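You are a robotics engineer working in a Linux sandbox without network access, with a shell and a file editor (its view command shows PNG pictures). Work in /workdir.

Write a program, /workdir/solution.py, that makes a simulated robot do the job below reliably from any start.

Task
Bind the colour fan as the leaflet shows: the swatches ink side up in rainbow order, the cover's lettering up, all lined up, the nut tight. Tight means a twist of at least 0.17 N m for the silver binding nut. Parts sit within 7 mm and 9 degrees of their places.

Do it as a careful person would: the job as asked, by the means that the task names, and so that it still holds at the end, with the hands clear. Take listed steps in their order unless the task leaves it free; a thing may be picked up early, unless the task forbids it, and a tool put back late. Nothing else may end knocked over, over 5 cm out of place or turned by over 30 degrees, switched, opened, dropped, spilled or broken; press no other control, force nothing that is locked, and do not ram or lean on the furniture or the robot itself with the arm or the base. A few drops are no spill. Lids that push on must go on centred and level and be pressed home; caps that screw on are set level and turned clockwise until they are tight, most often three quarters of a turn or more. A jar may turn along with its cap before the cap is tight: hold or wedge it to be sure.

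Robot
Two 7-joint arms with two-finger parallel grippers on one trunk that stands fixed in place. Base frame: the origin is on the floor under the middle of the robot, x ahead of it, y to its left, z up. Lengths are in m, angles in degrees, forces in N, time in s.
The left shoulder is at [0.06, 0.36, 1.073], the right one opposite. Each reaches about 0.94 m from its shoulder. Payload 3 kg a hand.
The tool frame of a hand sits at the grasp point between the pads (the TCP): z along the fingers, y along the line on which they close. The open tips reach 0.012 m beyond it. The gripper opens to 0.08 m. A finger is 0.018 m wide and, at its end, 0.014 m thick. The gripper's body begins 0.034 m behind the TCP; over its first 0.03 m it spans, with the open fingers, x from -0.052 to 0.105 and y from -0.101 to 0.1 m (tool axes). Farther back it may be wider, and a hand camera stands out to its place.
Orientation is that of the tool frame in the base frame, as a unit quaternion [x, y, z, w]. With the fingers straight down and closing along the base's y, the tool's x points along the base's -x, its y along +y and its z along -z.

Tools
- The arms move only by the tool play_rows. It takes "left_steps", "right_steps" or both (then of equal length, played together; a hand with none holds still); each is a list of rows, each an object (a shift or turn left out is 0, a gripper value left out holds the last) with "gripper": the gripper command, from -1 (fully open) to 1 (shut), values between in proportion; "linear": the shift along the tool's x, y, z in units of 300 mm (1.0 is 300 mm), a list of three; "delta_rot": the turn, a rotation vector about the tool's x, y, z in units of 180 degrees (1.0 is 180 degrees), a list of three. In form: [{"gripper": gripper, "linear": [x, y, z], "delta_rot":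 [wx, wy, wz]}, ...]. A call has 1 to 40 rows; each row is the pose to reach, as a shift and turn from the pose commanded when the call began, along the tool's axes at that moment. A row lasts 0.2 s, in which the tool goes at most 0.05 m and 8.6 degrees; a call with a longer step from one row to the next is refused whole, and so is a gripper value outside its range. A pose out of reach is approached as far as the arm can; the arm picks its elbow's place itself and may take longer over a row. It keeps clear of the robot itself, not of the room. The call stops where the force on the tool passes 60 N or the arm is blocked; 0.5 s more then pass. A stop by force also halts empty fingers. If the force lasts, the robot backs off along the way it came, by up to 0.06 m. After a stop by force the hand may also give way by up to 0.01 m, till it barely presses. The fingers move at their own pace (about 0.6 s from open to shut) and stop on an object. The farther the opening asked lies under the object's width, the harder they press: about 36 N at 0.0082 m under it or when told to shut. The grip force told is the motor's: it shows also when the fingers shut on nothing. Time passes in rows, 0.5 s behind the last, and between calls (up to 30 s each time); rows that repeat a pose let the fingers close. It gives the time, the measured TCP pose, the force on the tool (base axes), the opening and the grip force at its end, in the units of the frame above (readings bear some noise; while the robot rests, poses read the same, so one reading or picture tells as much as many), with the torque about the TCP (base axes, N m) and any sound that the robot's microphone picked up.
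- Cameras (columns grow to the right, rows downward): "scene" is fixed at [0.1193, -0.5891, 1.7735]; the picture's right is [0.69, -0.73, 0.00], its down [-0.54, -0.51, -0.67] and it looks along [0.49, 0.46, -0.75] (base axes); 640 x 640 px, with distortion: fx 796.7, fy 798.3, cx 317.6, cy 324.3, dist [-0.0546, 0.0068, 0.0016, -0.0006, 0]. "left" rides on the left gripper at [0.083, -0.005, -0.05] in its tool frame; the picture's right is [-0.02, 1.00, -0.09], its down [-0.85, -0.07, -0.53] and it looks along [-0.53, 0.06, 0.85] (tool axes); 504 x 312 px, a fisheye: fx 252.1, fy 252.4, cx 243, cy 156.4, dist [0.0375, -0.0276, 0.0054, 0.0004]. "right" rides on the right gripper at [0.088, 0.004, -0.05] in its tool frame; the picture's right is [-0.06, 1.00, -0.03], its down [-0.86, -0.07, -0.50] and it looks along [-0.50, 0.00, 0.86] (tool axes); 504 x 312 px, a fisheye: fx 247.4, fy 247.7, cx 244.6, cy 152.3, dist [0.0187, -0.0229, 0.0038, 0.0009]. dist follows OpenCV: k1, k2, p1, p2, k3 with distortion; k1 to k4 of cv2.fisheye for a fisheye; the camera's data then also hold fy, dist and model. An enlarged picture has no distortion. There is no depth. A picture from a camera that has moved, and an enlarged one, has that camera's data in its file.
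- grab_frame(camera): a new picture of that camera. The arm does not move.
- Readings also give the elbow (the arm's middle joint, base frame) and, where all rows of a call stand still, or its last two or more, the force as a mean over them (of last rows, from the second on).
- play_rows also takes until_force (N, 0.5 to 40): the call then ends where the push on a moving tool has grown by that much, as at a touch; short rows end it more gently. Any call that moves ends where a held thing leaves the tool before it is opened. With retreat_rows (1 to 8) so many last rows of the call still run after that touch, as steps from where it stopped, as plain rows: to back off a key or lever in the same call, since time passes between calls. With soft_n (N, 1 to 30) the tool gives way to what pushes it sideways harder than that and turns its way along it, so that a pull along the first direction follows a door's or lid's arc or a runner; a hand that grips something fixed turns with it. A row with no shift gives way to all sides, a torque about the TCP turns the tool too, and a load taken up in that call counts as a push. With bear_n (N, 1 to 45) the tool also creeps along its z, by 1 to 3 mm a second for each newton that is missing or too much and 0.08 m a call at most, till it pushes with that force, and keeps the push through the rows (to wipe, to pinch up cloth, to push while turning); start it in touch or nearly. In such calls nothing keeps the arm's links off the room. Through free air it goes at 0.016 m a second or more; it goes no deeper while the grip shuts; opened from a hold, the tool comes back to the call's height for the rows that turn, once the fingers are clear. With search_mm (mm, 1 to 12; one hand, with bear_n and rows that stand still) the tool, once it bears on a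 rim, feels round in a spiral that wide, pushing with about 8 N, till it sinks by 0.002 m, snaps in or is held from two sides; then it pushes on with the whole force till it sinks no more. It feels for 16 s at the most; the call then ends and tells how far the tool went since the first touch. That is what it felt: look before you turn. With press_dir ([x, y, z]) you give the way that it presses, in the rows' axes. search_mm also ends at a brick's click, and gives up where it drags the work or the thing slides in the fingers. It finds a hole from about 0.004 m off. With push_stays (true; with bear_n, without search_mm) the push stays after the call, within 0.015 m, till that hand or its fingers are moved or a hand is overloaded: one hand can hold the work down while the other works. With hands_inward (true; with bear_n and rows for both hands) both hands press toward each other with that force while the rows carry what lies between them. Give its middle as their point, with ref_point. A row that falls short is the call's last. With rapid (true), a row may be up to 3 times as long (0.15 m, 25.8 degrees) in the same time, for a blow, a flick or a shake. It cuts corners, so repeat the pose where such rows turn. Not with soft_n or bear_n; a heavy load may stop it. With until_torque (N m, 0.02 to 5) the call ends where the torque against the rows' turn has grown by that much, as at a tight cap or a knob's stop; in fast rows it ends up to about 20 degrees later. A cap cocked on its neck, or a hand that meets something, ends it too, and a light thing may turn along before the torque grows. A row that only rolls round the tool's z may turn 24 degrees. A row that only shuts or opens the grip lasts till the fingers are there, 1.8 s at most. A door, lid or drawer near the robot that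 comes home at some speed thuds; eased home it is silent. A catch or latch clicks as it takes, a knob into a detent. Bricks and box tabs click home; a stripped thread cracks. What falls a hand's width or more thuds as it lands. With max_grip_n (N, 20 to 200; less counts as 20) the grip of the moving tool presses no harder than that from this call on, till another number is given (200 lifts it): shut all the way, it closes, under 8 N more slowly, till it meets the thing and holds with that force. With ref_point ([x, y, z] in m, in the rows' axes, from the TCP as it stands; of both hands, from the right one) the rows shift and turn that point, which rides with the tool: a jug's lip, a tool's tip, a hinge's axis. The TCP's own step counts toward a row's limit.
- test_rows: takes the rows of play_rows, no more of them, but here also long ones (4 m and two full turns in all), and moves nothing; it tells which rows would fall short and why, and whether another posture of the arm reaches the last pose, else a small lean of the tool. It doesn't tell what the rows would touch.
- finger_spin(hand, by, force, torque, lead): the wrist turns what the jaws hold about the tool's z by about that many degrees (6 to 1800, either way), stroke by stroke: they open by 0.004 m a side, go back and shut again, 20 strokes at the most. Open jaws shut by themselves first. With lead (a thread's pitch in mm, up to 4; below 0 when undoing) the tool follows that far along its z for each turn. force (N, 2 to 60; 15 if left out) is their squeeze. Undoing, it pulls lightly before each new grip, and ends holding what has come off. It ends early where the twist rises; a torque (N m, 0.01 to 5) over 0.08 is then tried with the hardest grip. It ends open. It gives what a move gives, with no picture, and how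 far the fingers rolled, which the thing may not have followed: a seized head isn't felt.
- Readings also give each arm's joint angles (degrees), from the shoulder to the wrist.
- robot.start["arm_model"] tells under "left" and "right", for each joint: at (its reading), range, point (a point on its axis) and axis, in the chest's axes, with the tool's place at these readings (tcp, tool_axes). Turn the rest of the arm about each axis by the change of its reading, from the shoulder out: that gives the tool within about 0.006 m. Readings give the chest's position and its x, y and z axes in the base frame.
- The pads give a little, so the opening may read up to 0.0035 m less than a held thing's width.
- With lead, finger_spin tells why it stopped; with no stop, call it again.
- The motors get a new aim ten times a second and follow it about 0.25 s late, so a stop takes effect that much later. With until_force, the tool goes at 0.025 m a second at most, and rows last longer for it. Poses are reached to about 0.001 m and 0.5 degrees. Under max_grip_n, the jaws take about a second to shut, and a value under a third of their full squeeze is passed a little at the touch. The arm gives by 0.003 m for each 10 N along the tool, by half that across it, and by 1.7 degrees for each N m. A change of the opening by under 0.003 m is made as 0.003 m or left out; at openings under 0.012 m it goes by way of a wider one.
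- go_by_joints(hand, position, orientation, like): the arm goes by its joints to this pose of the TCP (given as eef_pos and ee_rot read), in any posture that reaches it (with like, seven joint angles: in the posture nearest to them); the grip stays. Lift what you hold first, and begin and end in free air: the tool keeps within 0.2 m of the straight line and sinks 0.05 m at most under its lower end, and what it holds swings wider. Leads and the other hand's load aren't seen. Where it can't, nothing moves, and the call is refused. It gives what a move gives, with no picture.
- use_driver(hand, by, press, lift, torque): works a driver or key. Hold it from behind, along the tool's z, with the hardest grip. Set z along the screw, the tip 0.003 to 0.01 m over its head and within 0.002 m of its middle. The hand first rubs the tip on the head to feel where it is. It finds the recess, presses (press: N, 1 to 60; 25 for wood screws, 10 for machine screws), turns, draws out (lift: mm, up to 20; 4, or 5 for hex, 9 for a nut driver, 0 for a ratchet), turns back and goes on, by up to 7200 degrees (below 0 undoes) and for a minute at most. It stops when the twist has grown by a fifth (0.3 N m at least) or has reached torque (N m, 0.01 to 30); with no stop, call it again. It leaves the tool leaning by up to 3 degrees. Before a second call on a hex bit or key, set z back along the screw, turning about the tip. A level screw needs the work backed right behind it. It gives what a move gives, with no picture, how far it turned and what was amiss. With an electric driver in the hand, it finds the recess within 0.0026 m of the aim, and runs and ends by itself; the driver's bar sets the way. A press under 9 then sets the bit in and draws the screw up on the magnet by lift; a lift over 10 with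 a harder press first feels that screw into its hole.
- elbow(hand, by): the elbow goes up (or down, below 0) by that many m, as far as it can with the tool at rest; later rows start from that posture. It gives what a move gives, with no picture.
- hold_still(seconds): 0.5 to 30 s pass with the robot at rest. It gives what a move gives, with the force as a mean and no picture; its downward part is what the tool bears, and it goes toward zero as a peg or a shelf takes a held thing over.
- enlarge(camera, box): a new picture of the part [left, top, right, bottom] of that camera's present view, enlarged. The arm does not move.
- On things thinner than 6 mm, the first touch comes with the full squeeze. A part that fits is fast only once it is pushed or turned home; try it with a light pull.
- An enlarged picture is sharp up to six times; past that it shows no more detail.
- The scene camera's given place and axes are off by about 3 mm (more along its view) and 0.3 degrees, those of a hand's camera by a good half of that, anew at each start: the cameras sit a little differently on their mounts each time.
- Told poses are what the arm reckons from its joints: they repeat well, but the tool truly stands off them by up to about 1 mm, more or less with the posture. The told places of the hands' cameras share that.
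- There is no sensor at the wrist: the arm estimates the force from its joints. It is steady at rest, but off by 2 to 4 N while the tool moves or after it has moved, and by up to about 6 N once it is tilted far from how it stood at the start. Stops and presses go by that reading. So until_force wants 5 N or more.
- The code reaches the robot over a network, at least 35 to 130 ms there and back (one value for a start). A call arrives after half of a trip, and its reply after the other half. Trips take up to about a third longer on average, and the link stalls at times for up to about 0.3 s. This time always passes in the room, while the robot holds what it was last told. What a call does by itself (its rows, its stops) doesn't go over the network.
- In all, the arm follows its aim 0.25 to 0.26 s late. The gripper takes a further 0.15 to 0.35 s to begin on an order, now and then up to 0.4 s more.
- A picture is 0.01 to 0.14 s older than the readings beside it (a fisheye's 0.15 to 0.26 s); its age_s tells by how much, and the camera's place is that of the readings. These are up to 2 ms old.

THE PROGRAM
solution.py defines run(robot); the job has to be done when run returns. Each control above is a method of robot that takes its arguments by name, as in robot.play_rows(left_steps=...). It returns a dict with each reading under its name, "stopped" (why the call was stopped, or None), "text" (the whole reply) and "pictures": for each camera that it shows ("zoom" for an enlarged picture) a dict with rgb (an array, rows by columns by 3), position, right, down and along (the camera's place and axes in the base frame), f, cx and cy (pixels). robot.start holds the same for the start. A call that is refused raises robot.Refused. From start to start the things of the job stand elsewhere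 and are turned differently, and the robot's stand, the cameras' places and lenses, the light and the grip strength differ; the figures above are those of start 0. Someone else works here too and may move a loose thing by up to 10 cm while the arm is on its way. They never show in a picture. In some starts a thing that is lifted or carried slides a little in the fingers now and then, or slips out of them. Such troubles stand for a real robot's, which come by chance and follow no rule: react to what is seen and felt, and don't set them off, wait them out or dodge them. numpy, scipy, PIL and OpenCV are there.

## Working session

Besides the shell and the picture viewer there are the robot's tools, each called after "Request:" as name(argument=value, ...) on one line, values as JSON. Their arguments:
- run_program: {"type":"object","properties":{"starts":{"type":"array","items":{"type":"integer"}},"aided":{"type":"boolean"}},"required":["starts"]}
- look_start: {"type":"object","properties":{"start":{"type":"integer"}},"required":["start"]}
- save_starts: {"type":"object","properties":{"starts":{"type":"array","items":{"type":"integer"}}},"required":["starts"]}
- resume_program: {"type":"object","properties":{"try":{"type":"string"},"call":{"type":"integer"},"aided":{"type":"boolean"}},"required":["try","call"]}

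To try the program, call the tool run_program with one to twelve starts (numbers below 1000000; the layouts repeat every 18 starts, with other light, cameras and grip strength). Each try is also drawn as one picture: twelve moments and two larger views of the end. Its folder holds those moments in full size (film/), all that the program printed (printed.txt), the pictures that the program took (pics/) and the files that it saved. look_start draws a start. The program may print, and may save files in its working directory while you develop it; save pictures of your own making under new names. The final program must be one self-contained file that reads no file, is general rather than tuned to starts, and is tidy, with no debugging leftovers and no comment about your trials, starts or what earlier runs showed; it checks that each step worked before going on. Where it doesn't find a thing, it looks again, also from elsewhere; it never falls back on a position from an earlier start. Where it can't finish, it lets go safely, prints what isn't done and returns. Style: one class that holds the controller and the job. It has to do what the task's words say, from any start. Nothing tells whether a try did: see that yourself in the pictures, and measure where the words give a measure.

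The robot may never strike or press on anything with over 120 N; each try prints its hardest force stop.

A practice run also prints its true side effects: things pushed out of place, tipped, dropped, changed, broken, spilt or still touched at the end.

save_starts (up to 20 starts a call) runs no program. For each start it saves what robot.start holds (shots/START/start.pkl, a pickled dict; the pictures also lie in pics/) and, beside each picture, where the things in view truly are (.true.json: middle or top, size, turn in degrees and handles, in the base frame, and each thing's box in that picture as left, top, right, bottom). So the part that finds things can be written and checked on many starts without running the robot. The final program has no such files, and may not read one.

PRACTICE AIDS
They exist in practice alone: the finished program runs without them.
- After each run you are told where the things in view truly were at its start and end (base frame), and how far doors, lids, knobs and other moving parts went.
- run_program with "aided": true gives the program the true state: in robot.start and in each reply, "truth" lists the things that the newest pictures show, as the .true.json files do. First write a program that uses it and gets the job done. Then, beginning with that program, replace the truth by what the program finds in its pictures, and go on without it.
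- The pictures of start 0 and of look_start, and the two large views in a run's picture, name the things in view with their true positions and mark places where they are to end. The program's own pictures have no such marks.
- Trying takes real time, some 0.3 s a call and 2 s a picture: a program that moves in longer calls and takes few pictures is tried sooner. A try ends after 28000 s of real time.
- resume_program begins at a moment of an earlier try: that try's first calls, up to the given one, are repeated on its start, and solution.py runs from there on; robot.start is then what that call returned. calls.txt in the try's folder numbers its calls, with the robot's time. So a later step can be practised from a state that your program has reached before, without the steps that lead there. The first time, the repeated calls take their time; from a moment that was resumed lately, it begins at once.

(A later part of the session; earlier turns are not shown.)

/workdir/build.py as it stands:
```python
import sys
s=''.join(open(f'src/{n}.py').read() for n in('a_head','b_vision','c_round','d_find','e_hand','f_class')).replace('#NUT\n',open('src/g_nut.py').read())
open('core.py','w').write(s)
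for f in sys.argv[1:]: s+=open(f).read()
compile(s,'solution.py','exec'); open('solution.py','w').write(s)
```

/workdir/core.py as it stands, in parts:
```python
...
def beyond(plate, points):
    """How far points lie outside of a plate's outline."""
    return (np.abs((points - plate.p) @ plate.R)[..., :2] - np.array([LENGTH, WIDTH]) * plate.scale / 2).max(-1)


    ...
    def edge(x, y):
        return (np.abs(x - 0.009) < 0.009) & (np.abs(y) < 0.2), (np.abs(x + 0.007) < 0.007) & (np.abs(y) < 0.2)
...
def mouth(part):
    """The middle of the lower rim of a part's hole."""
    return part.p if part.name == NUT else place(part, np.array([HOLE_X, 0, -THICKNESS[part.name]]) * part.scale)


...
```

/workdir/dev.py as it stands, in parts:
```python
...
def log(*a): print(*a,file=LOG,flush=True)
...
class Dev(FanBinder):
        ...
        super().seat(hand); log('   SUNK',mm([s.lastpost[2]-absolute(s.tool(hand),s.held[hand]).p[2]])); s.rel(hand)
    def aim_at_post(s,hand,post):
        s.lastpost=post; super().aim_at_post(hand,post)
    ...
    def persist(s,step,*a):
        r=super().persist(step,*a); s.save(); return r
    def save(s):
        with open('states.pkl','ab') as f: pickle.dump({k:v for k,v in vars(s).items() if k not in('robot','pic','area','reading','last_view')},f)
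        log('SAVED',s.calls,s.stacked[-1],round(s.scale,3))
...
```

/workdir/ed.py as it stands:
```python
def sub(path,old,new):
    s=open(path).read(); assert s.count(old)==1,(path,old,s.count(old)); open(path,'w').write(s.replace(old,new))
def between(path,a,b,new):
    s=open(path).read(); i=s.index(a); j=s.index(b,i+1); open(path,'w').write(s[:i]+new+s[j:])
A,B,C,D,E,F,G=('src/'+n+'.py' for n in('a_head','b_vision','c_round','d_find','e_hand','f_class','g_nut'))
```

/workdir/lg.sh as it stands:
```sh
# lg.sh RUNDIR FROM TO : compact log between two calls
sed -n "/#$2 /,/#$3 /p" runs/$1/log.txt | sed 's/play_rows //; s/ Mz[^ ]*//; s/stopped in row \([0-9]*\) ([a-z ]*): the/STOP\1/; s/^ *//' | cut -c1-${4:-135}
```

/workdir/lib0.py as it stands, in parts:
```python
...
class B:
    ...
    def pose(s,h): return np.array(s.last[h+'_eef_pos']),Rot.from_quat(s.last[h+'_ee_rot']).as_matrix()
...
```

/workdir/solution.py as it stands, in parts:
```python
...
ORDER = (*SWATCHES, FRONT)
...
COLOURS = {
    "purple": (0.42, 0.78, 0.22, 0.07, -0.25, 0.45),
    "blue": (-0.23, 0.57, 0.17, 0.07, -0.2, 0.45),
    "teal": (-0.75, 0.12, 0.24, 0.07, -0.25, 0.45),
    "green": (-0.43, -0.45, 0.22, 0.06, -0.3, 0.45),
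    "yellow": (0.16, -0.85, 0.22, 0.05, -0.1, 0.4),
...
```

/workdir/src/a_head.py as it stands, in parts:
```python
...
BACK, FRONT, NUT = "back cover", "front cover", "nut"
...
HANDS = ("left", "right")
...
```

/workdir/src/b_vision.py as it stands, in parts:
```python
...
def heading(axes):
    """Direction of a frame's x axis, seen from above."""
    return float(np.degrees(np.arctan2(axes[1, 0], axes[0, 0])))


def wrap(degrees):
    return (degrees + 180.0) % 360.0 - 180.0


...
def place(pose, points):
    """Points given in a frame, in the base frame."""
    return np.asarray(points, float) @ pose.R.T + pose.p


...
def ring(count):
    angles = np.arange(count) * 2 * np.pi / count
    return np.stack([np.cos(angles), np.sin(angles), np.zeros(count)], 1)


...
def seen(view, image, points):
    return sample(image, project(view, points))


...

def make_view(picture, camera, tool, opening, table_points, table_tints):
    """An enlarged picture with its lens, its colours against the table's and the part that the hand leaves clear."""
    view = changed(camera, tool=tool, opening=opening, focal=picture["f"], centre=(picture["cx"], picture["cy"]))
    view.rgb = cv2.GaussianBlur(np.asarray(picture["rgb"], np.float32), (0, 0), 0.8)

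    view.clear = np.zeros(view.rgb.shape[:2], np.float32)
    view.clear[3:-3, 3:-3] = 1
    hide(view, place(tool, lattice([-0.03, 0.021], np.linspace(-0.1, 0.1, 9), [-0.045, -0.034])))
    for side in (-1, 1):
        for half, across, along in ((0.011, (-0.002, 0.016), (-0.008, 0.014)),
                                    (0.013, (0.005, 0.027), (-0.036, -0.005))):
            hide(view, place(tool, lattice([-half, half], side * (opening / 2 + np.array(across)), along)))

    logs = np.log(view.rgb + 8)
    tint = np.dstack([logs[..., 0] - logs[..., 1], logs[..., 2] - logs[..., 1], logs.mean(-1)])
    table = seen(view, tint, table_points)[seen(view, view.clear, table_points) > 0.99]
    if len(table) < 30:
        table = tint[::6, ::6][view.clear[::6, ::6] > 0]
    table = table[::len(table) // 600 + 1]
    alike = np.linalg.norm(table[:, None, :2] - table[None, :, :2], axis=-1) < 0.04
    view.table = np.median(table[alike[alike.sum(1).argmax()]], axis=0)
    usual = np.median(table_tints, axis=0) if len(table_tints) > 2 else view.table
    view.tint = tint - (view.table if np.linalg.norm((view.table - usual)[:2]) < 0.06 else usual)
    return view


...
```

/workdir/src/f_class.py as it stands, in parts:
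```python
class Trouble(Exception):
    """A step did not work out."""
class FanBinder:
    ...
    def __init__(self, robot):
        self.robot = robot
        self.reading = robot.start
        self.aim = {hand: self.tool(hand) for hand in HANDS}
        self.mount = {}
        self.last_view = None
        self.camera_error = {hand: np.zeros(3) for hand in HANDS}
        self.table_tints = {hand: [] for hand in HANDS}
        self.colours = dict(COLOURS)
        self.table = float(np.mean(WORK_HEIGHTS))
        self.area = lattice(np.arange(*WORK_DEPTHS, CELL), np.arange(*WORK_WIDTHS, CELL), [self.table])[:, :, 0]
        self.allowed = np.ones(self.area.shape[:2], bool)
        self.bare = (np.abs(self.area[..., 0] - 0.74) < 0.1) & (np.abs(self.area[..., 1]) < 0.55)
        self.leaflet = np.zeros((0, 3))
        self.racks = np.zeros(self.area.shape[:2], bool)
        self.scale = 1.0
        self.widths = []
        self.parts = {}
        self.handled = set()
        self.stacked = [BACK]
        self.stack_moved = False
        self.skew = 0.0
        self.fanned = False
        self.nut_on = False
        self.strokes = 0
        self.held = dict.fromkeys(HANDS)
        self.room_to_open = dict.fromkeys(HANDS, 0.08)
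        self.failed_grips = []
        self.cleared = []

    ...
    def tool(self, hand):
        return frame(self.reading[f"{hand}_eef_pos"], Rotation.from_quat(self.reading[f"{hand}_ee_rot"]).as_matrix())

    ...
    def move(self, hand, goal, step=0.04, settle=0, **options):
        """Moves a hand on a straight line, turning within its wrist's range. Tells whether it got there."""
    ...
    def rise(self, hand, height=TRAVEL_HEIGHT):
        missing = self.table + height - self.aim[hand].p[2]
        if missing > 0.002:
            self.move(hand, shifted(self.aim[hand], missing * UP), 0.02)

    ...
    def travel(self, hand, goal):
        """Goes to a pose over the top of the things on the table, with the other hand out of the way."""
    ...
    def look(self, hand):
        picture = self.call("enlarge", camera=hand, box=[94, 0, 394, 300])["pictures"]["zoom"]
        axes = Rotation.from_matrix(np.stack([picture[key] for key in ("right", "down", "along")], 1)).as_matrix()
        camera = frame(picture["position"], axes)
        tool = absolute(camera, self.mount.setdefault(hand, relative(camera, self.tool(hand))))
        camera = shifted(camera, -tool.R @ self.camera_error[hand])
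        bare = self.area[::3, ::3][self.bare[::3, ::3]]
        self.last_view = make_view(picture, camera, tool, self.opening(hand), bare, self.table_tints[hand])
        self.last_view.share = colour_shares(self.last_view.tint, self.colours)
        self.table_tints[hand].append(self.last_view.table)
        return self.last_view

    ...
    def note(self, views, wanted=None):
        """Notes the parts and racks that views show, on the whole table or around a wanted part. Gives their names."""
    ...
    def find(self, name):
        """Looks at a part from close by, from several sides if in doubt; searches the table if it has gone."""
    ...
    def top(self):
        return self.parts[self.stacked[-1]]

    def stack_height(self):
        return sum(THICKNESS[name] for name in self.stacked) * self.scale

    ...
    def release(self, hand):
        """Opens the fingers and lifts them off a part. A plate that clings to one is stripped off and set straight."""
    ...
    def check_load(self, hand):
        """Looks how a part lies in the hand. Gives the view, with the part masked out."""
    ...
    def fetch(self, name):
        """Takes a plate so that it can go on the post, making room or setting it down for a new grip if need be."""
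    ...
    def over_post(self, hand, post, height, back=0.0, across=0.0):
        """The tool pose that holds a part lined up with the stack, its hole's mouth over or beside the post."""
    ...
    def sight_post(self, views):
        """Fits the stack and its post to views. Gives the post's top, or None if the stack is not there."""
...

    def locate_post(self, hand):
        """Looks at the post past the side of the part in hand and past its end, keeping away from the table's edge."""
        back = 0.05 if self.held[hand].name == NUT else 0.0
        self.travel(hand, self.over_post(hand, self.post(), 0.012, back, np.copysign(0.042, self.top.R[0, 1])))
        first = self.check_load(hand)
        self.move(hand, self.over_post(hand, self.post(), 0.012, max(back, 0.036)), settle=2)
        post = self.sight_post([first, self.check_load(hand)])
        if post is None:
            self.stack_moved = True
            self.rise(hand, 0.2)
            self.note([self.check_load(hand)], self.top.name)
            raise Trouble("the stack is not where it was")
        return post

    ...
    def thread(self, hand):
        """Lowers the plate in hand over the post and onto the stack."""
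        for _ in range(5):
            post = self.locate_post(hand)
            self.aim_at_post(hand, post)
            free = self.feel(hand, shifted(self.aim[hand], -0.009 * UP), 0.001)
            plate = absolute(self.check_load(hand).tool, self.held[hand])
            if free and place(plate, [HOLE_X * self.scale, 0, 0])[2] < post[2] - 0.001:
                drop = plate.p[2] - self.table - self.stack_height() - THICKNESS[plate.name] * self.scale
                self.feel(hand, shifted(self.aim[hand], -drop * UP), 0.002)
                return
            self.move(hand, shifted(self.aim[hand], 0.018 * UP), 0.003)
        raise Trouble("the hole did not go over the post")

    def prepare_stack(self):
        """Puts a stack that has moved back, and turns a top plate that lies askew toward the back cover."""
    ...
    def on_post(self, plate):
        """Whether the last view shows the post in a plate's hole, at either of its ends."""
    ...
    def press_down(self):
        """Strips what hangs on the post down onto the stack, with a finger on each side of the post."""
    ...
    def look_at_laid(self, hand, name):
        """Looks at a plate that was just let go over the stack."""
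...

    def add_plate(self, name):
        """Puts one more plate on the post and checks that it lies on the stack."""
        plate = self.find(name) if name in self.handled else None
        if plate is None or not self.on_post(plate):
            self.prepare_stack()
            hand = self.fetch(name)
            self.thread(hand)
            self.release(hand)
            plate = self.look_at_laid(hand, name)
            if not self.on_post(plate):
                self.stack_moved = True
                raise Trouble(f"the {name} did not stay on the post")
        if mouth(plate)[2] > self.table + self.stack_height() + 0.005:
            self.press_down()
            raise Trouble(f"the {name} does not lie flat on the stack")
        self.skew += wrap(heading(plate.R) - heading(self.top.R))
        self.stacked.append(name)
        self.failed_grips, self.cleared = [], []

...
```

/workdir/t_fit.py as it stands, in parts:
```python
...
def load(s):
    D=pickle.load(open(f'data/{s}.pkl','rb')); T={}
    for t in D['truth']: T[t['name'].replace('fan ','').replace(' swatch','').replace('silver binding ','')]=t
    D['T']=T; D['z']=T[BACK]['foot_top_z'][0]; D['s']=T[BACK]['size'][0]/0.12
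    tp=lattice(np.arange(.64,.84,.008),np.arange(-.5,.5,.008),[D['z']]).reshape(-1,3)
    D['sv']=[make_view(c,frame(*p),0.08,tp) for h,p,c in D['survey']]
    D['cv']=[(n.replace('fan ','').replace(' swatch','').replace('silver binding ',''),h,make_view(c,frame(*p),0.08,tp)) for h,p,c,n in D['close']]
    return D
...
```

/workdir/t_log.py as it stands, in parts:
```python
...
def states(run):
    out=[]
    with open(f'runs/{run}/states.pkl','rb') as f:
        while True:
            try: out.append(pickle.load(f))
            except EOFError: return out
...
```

View /workdir/view/m.png

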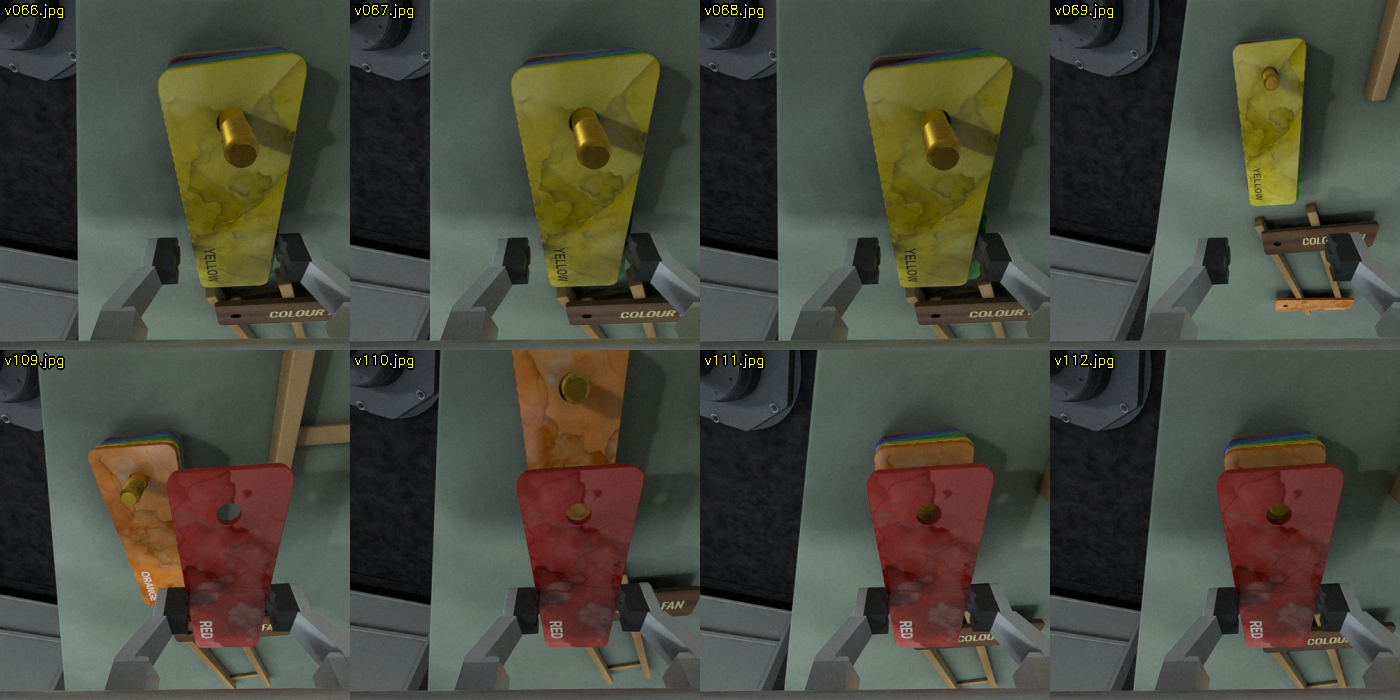

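```bash
cd /workdir && bash lg.sh 066_start187 350 400 150 | cut -c1-150 | head -60; grep -h SURVEY runs/066_start18[5-9]/log.txt
```

```text
#350 left [626.1 11.1 804.0] y-69.6 t1.0 F[-0.3, 1.1, -1.0] w0.0414 g32.4 J19 @471.2 
check_load -> v89 v89 <red[4.5 0.1 9.4] h-0.2 t0.1 sup=0.935 mis=0.0144>
#352 left [599.0 -37.0 804.0] y-69.6 t1.0 F[-0.1, 0.6, -1.3] w0.0414 g31.7 J20 @472.8 
check_load -> v90 v90 <red[4.5 0.0 9.5] h-0.2 t0.1 sup=0.984 mis=0.0144>
sight_post -> [570.1 44.3 779.1] v90 <orange[586.3 0.1 759.6] h110.1 t0.0 sup=0.969 mis=0.0123>[570.1 44.3 759.6]
#354 left [587.7 -4.2 803.7] y-69.6 t0.8 F[0.3, 0.4, -0.3] w0.0414 g32.2 J20 @473.9 
#355 left [588.1 -4.0 798.8] y-69.6 t0.8 F[-0.4, 0.2, -1.0] w0.0414 g32.1 J20 @474.7 
#356 left [587.7 -3.9 793.5] y-69.6 t0.8 F[0.1, 0.7, 0.6] w0.0414 g31.9 J19 @476.1 
check_load -> v91 v91 <red[4.5 -0.0 9.4] h-0.2 t0.2 sup=0.987 mis=0.0144>
#358 left [587.9 -3.4 790.7] y-69.6 t0.9 F[-0.4, 1.1, 1.2] w0.0414 g32.1 J19 @478.2 STOP6 force on the tool changed by as much as was asked; the comma
#359 left [588.0 -3.6 790.3] y-69.9 t0.7 F[-0.5, 1.0, -0.1] w0.0414 g31.5 J19 @479.8 STOP5 force on the tool changed by as much as was asked; the comm
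check_load -> v92 v92 <red[4.5 0.0 9.4] h-0.2 t0.2 sup=0.967 mis=0.0144>
#361 left [587.9 -3.6 808.3] y-70.0 t0.7 F[0.2, -0.2, -1.5] w0.0414 g31.7 J20 @481.9 
#362 left [587.9 -3.8 822.4] y-70.0 t0.7 F[0.0, 0.6, -1.6] w0.0414 g32.6 J21 @482.8 
#363 left [626.5 9.6 821.8] y-70.0 t0.6 F[0.6, 0.9, -1.6] w0.0414 g31.3 J20 @483.8 
#364 left [627.4 10.0 804.4] y-70.0 t0.7 F[0.2, 1.2, -0.3] w0.0414 g32.0 J19 @485.2 
check_load -> v93 v93 <red[4.5 0.1 9.4] h-0.2 t0.0 sup=0.952 mis=0.0144>
#366 left [600.7 -38.6 803.9] y-70.0 t0.7 F[0.4, 0.9, -0.5] w0.0414 g31.6 J20 @486.8 
check_load -> v94 v94 <red[4.5 -0.0 9.4] h-0.1 t0.1 sup=0.978 mis=0.0144>
sight_post -> [570.5 43.8 779.6] v94 <orange[586.6 -0.4 760.0] h110.0 t0.0 sup=0.935 mis=0.0123>[570.5 43.8 760.0]
#368 left [588.2 -5.2 803.9] y-70.0 t0.7 F[1.6, 0.0, -1.6] w0.0414 g31.9 J20 @487.9 
#369 left [588.6 -4.8 799.8] y-70.0 t0.7 F[0.2, -0.2, 0.1] w0.0414 g31.8 J19 @488.7 
#370 left [588.3 -4.9 794.0] y-70.0 t0.7 F[-1.0, 1.0, 0.4] w0.0414 g31.7 J19 @490.1 
check_load -> v95 v95 <red[4.5 -0.0 9.4] h-0.2 t0.3 sup=0.966 mis=0.0144>
#372 left [588.4 -4.8 799.2] y-70.0 t0.7 F[0.2, 0.6, -3.0] w0.0414 g32.0 J19 @491.1 
#373 left [588.1 -4.7 794.0] y-70.0 t0.7 F[1.2, 0.8, -0.3] w0.0414 g32.0 J19 @492.5 
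check_load -> v96 v96 <red[4.5 -0.0 9.4] h-0.2 t0.3 sup=0.943 mis=0.0144>
#375 left [588.2 -3.7 799.0] y-70.0 t0.7 F[0.2, 0.2, -1.9] w0.0414 g32.1 J19 @493.5 
#376 left [587.8 -3.6 793.8] y-70.0 t0.7 F[1.3, 1.1, 0.3] w0.0414 g31.5 J19 @494.9 
check_load -> v97 v97 <red[4.5 -0.0 9.4] h-0.2 t0.3 sup=0.957 mis=0.0144>
#378 left [588.2 -4.7 799.5] y-70.0 t0.7 F[-0.2, 0.1, -2.2] w0.0414 g31.9 J19 @496.0 
#379 left [587.6 -4.7 794.1] y-70.0 t0.7 F[0.0, 1.0, -1.1] w0.0414 g32.0 J19 @497.4 
check_load -> v98 v98 <red[4.4 -0.0 9.4] h-0.1 t0.3 sup=0.949 mis=0.0144>
#381 left [587.7 -4.4 791.0] y-70.0 t0.8 F[0.2, 0.1, 0.2] w0.0414 g32.0 J19 @499.6 STOP7 force on the tool changed by as much as was asked; the comman
#382 left [587.9 -4.1 790.7] y-69.8 t0.8 F[1.0, 0.3, 0.7] w0.0414 g32.0 J19 @501.0 STOP4 force on the tool changed by as much as was asked; the comman
check_load -> v99 v99 <red[4.5 0.0 9.4] h-0.2 t0.1 sup=0.975 mis=0.0144>
#384 left [587.6 -4.4 808.9] y-69.8 t0.6 F[-1.0, 0.6, -2.1] w0.0414 g32.1 J20 @503.2 
#385 left [587.5 -4.0 821.8] y-69.8 t0.6 F[0.9, 0.2, -1.9] w0.0414 g31.1 J20 @504.0 
#386 left [627.8 9.7 821.4] y-69.8 t0.6 F[-1.1, -0.2, -1.3] w0.0414 g32.6 J20 @505.1 
#387 left [627.8 9.7 804.0] y-69.8 t0.6 F[1.4, 1.0, -0.3] w0.0414 g31.9 J19 @506.5 
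check_load -> v100 v100 <red[4.5 0.1 9.4] h-0.2 t0.1 sup=0.979 mis=0.0144>
#389 left [600.8 -39.0 803.7] y-69.8 t0.7 F[0.7, 0.8, -1.3] w0.0414 g32.0 J19 @508.0 
check_load -> v101 v101 <red[4.5 0.0 9.4] h-0.1 t0.1 sup=0.982 mis=0.0144>
sight_post -> [570.6 43.8 779.4] v101 <orange[586.7 -0.4 759.9] h110.0 t0.0 sup=0.924 mis=0.0123>[570.6 43.8 759.9]
#391 left [588.2 -5.0 804.2] y-69.8 t0.7 F[-0.1, 0.2, -2.0] w0.0414 g32.6 J19 @509.3 
#392 left [588.3 -5.2 799.3] y-69.8 t0.7 F[-0.7, 0.8, 0.5] w0.0414 g32.3 J19 @510.1 
#393 left [588.0 -4.1 793.9] y-69.8 t0.6 F[0.1, -0.4, 0.4] w0.0414 g32.3 J19 @511.5 
check_load -> v102 v102 <red[4.5 -0.0 9.4] h-0.2 t0.4 sup=0.947 mis=0.0144>
#395 left [588.1 -4.2 790.5] y-69.7 t0.7 F[-0.3, 0.6, 1.1] w0.0414 g31.7 J18 @513.7 STOP7 force on the tool changed by as much as was asked; the comma
#396 left [588.4 -4.4 790.5] y-69.6 t0.7 F[0.7, 0.1, 0.5] w0.0414 g31.2 J18 @515.2 STOP4 force on the tool changed by as much as was asked; the comman
check_load -> v103 v103 <red[4.5 0.0 9.4] h-0.2 t0.1 sup=0.932 mis=0.0144>
#398 left [588.3 -4.8 808.6] y-69.6 t0.7 F[0.3, 1.4, -1.4] w0.0414 g32.2 J20 @517.4 
#399 left [588.2 -4.5 821.9] y-69.6 t0.7 F[0.1, 0.9, -2.7] w0.0414 g31.7 J20 @518.2 
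#400 left [627.9 9.8 822.2] y-69.9 t0.8 F[-0.2, -1.1, -0.1] w0.0414 g31.5 J19 @519.3 
SURVEY 0.7337 1.0191861220687768 {'left': '[0.0 -0.0 -1.2]', 'right': '[-0.6 0.4 3.8]'} []
SURVEY 0.7347 1.0195110478201896 {'left': '[-0.8 -0.5 -1.5]', 'right': '[-1.7 -1.4 0.3]'} []
SURVEY 0.7319 1.063413704409114 {'left': '[0.2 1.9 -0.1]', 'right': '[-2.9 -0.3 2.5]'} []
SURVEY 0.7384 0.9364310268976814 {'left': '[0.9 2.1 -4.5]', 'right': '[-0.8 0.2 0.5]'} []
SURVEY 0.7487 1.0345342331222267 {'left': '[-3.5 -0.7 3.7]', 'right': '[-1.3 0.6 0.8]'} []
```

```bash
cd /workdir && cat > e4.py <<'E'
from ed import *
sub(B,'''def make_view(''','''def middle_box(picture, tool):
    """The square part of a hand camera's picture that is centred on the hand, however the camera sits."""
    ray = place(tool, [0.05, 0, 0.02]) - picture["position"]
    column = picture["cx"] + picture["f"] * (ray @ picture["right"]) / (ray @ picture["along"])
    left = int(np.clip(column - 150, 0, 204))
    return [left, 0, left + 300, 300]


def make_view(''')
sub(F,'''        self.mount = {}
''','''        self.box = {hand: middle_box(robot.start["pictures"][hand], self.tool(hand)) for hand in HANDS}
        self.mount = {}
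''')
sub(F,'box=[94, 0, 394, 300]','box=self.box[hand]')
between(F,'    def locate_post(','    def aim_at_post(','''    def beside_post(self, hand, back, across):
        """A pose that far off the post, or less if the camera then shows more of the post past the part in hand."""
        def sight(pose):
            points = place(self.last_view.tool, (self.post() + 0.008 * ring(16) - pose.p) @ pose.R)
            return round(seen(self.last_view, self.last_view.clear, points).sum())

        parts = (1, 0.88, 0.76, 0.64)
        return max((self.over_post(hand, self.post(), 0.012, part * back, part * across) for part in parts), key=sight)

    def locate_post(self, hand):
        """Looks at the post past the side of the part in hand and past its end, first away from the table's edge."""
        back = 0.05 if self.held[hand].name == NUT else 0.0
        for across in np.copysign(0.042, self.top.R[0, 1]) * np.array([1, -1]):
            self.travel(hand, self.beside_post(hand, back, across))
            first = self.check_load(hand)
            self.move(hand, self.beside_post(hand, max(back, 0.036), 0.0), settle=2)
            post = self.sight_post([first, self.check_load(hand)])
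            if post is not None:
                return post
        self.stack_moved = True
        self.rise(hand, 0.2)
        self.note([self.check_load(hand)], self.top.name)
        raise Trouble("the stack is not where it was")

''')
sub(F,'''        """Lowers the plate in hand over the post and onto the stack."""
        for _ in range(5):
            post = self.locate_post(hand)
''','''        """Lowers the plate in hand over the post and onto the stack, aiming a little aside after each miss."""
        for aside in 0.0007 * np.array([(0, 0), (1, 0), (-1, 0), (0, 1), (0, -1)]):
            post = self.locate_post(hand) + self.top.R[:, :2] @ aside
''')
between(F,'    def add_plate(','        self.stacked.append(name)','''    def lies_on_stack(self, plate):
        """Whether a plate lies flat on the stack with the post in its hole, after pressing down one that hangs."""
        for presses_left in (2, 1, 0):
            if not self.on_post(plate):
                break
            if mouth(plate)[2] < self.table + self.stack_height() + 0.005:
                return True
            if presses_left:
                self.press_down()
                plate = self.find(plate.name)
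        return False

    def add_plate(self, name):
        """Puts one more plate on the post and checks that it lies on the stack."""
        plate = self.find(name) if name in self.handled else None
        if plate is None or not self.lies_on_stack(plate):
            if plate is None or beyond(self.top, plate.p) > 0.01:
                self.prepare_stack()
            hand = self.fetch(name)
            self.thread(hand)
            self.release(hand)
            if not self.lies_on_stack(self.look_at_laid(hand, name)):
                self.stack_moved = True
                raise Trouble(f"the {name} does not lie flat on the stack")
        self.skew += wrap(heading(self.parts[name].R) - heading(self.top.R))
''')
E
python3 e4.py && python3 build.py dev.py && cat x_cling.py && tail -20 runs/066_start191/calls.txt | cut -c1-150 | head -3; grep -n SAVED runs/066_start191/log.txt runs/066_start189/log.txt| cut -c1-100
```

```text
def load_state(d,run,k):
    with open(f'/workdir/runs/{run}/states.pkl','rb') as f:
        for _ in range(k+1): st=pickle.load(f)
    vars(d).update({k:v for k,v in st.items() if k not in('aim','n','calls','T','depth')}); d.area[...,2]=d.table
class X(Dev):
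    def call(d,c,**k):
        r=super().call(c,**k)
        if c=='play_rows':
            h='right'; d.T={}; super().call('grab_frame',camera=h); t=d.tool(h)
            y=d.T['yellow']; print(d.opening(h),round((t.p[2]-d.table)*1e3),np.round(relative(t,frame(y['centre'],np.eye(3))).p*1e3),y['yaw'],y['tilt'],round((y['centre'][2]-d.table)*1e3),[(d.T[n]['yaw'],d.T[n]['tilt']) for n in (BACK,'green') if n in d.T])
        return r
    def clings(d,h,l):
        r=super().clings(h,l); print('clings',r); return r
def run(robot):
    d=X(robot); Dev.t0=1e6; h='right'; load_state(d,'060_start170',5); print(d.stacked)
    d.held[h]=changed(d.parts['yellow'],p=np.array([5.1,.1,4.2])/1e3,R=FLIP,width=0.0368)
    d.release(h); print(show(d.look_at_laid(h,'yellow')))
333 442.8 s play_rows
334 442.8 s enlarge
335 443.9 s play_rows
runs/066_start191/log.txt:19:SAVED 23 back cover 1.072
runs/066_start191/log.txt:46:SAVED 43 back cover 1.072
runs/066_start191/log.txt:87:SAVED 75 purple 1.094
runs/066_start191/log.txt:127:SAVED 106 blue 1.09
runs/066_start191/log.txt:169:SAVED 139 teal 1.086
runs/066_start191/log.txt:216:SAVED 177 green 1.086
runs/066_start191/log.txt:266:SAVED 218 yellow 1.086
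runs/066_start191/log.txt:307:SAVED 250 orange 1.086
runs/066_start191/log.txt:452:SAVED 350 orange 1.086
runs/066_start191/log.txt:453:SAVED 350 orange 1.086
runs/066_start191/log.txt:456:SAVED 352 orange 1.086
runs/066_start191/log.txt:457:SAVED 352 orange 1.086
runs/066_start189/log.txt:19:SAVED 23 back cover 1.035
runs/066_start189/log.txt:46:SAVED 43 back cover 1.035
runs/066_start189/log.txt:130:SAVED 113 purple 1.052
runs/066_start189/log.txt:180:SAVED 154 blue 1.046
runs/066_start189/log.txt:557:SAVED 435 blue 1.046
runs/066_start189/log.txt:592:SAVED 435 blue 1.046
```

```bash
cd /workdir && cat > mkres.py <<'E'
# mkres.py RUN STATE_INDEX 'extra python' : builds solution.py that resumes the job from a saved state
import sys,os
run,k=sys.argv[1:3]; extra=sys.argv[3] if len(sys.argv)>3 else 'pass'; n=sys.argv[4] if len(sys.argv)>4 else 99
open('x_res.py','w').write(f'''
def run(robot):
    robot.start['pictures']={{h:robot.grab_frame(camera=h)['pictures'][h] for h in HANDS}}
    d=Dev(robot); Dev.t0=d.reading['clock']-400
    with open('/workdir/runs/{run}/states.pkl','rb') as f:
        for _ in range({k}+1): st=pickle.load(f)
    vars(d).update({{k:v for k,v in st.items() if k not in('aim','n','calls','T','depth','mount','box')}}); d.area[...,2]=d.table
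    if 'colours' not in st: d.colours=pickle.load(open('/workdir/colours.pkl','rb')).get('{run}',COLOURS)
    {extra}
    try:
        d.persist(d.let_go)
        for step in ([(d.add_plate,n) for n in ORDER if n not in d.stacked]+[(d.bind,)])[:{n}]:
            t=d.persist(*step)
            if t: print(t); break
    except Exception: log('CRASH',traceback.format_exc()); d.save()
    log('END',d.reading['clock'],d.stacked)
''')
os.system('python3 build.py dev.py x_res.py')
E
python3 mkres.py 066_start191 7 "d.handled.add('red'); d.parts['red'].p[:]=[.64,.07,.76]" 2
```

```text
(no output)
```

Request:
resume_program(try="066_start191", call=291)

```text
start 191: the program ran to its end; ended at 624 s after 172 calls; force stops 0; side effects: none; picture: runs/067_start191/film.png
truly, at the start (base frame, m): fan back cover middle [0.626, 0.059, 0.771], turned -93.0 degrees; purple swatch middle [0.732, -0.076, 0.761], turned 4.0 degrees; blue swatch middle [0.811, 0.377, 0.759], turned -19.0 degrees; teal swatch middle [0.746, 0.182, 0.761], turned -19.0 degrees; green swatch middle [0.738, -0.144, 0.76], turned 4.0 degrees; yellow swatch middle [0.79, 0.312, 0.763], turned -18.0 degrees; orange swatch middle [0.743, -0.213, 0.759], turned 4.0 degrees; red swatch middle [0.768, 0.247, 0.763], turned -18.0 degrees; fan front cover middle [0.727, -0.005, 0.76], turned 5.0 degrees; silver binding nut middle [0.821, 0.098, 0.757], turned 133.0 degrees; drying rack middle [0.769, 0.296, 0.754], turned -77.0 degrees; drying rack middle [0.791, -0.139, 0.754], turned -80.0 degrees
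truly, at the end (base frame, m): fan back cover middle [0.643, 0.11, 0.771], turned 57.0 degrees; purple swatch middle [0.642, 0.11, 0.758], turned 57.0 degrees; blue swatch middle [0.643, 0.11, 0.761], turned 57.0 degrees; teal swatch middle [0.643, 0.109, 0.764], turned 57.0 degrees; green swatch middle [0.642, 0.111, 0.768], turned 58.0 degrees; yellow swatch middle [0.642, 0.11, 0.771], turned 59.0 degrees; orange swatch middle [0.642, 0.11, 0.774], turned 58.0 degrees; red swatch middle [0.643, 0.109, 0.777], turned 57.0 degrees; fan front cover middle [0.642, 0.11, 0.781], turned 58.0 degrees; silver binding nut middle [0.839, 0.078, 0.757], turned 51.0 degrees; drying rack middle [0.771, 0.301, 0.754], turned -77.0 degrees; drying rack middle [0.787, -0.123, 0.754], turned -80.0 degrees; colour fan leaflet middle [1.041, 0.031, 0.89], turned -106.0 degrees
```

```bash
cd /workdir && grep -v "^ *#" runs/067_start191/log.txt | grep -v check_load | sed 's/^ *//' | cut -c1-140 | head -60
```

```text
SAVED 1 orange 1.086
ADD_PLATE red
find -> <red[640.3 72.5 788.8] h-107.8 t9.9 sup=0.977> v1 
on_post -> True v1 
PRESS_DOWN
choose_grip -> <[47.8 0.0 15.0] h0.0 t0.0 cos=1.06 ope=0.016 left> v1 
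find -> <red[640.1 72.0 788.8] h-107.5 t9.6 sup=0.947> v2 
on_post -> True v2 
PRESS_DOWN
choose_grip -> <[47.8 0.0 15.0] h0.0 t0.0 cos=1.06 ope=0.016 left> v2 
find -> <red[640.2 72.3 788.6] h-107.2 t9.6 sup=0.939> v3 
on_post -> True v3 
FETCH red
find -> <red[640.1 72.2 788.6] h-107.2 t9.5 sup=0.947> v4 
choose_grip -> <[-3.2 0.0 4.0] h0.0 t0.0 cos=0.98 ope=0.0515 left> v4 
TAKE <red[640.1 72.2 788.6] h-107.2 t9.5 sup=0.947> <[-3.2 0.0 4.0] h0.0 t0.0 cos=0.98 ope=0.0515 left>
take -> left v5 
fetch -> left v6 
THREAD left
sight_post -> [625.2 24.6 794.5] v8 <orange[639.6 69.1 774.8] h-108.7 t0.0 sup=0.964 mis=0.00961>[624.2 23.9 774.8]
clings -> False v11 
look_at_laid -> <red[641.1 68.0 779.5] h-108.8 t0.0 sup=0.977 mis=0.0209> v12 
on_post -> True v12 
SAVED 50 red 1.086
ADD_PLATE front cover
FETCH front cover
find -> <front cover[726.7 -3.8 763.8] h-174.1 t31.5 sup=0.999> v13 
clearing_cost -> 7.06 v13 
clearing_cost -> 7.06 v13 
choose_grip -> <[0.0 36.6 -4.4] h89.9 t31.5 cos=3.26 right way[-3.5 34.8 -0.0]> v13 
PUSH <front cover[726.7 -3.8 763.8] h-174.1 t31.5 sup=0.999> <[0.0 36.6 -4.4] h89.9 t31.5 cos=3.26 right way[-3.5 34.8 -0.0]>
find -> <front cover[725.0 8.5 759.9] h-169.6 t20.3 sup=0.863> v14 
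clearing_cost -> 6.92 v14 
clearing_cost -> 6.92 v14 
choose_grip -> <[0.0 37.2 -1.5] h-90.0 t20.3 cos=19.8 right way[-6.3 34.4 -0.0]> v14 
CLEAR_AWAY <front cover[725.0 8.5 759.9] h-169.6 t20.3 sup=0.863> nut
FETCH_NUT
find -> <nut[818.8 99.2 748.0] h0.0 t0.0 sup=0.552> v15 
choose_grip -> <[-0.6 0.2 14.4] h165.0 t12.0 cos=3.2 ope=0.0432 left> v15 
TAKE <nut[818.8 99.2 748.0] h0.0 t0.0 sup=0.552> <[-0.6 0.2 14.4] h165.0 t12.0 cos=3.2 ope=0.0432 left>
take -> left v16 
PUT_DOWN left
choose_spot -> <nut[766.0 108.0 748.0] h105.3 t0.0> v17 
TROUBLE put_down the nut slipped out of the fingers # 78 v 17
ADD_PLATE front cover
FETCH front cover
find -> <front cover[723.3 9.5 761.2] h-170.3 t20.7 sup=0.97> v18 
clearing_cost -> 6.918 v18 
clearing_cost -> 11.92 v18 
choose_grip -> <[-0.0 37.2 -1.5] h-89.6 t20.7 cos=19.6 right way[-6.1 34.5 -0.0]> v18 
CLEAR_AWAY <front cover[723.3 9.5 761.2] h-170.3 t20.7 sup=0.97> red
find -> <red[639.6 69.6 779.5] h-108.5 t0.0 sup=0.955 mis=0.00908> v19 
choose_grip -> <[47.8 0.0 16.6] h0.0 t0.0 cos=0.763 ope=0.0247 left> v19 
TAKE <red[639.6 69.6 779.5] h-108.5 t0.0 sup=0.955 mis=0.00908> <[47.8 0.0 16.6] h0.0 t0.0 cos=0.763 ope=0.0247 left>
take -> left v20 
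choose_spot -> <red[640.0 108.0 779.5] h-123.5 t0.0> v20 
PUT_DOWN left <red[640.0 108.0 779.5] h-123.5 t0.0>
find -> <red[640.9 109.6 779.5] h-122.1 t0.0 sup=0.992 mis=0.0125> v21 
find -> <front cover[723.3 9.5 760.9] h-170.1 t20.5 sup=0.985> v22 
clearing_cost -> 13.4 v22 
```

```bash
cd /workdir && python3 build.py && awk 'length>120' solution.py; cp -r src src_v8; python3 build.py dev.py
```

```text
(no output)
```

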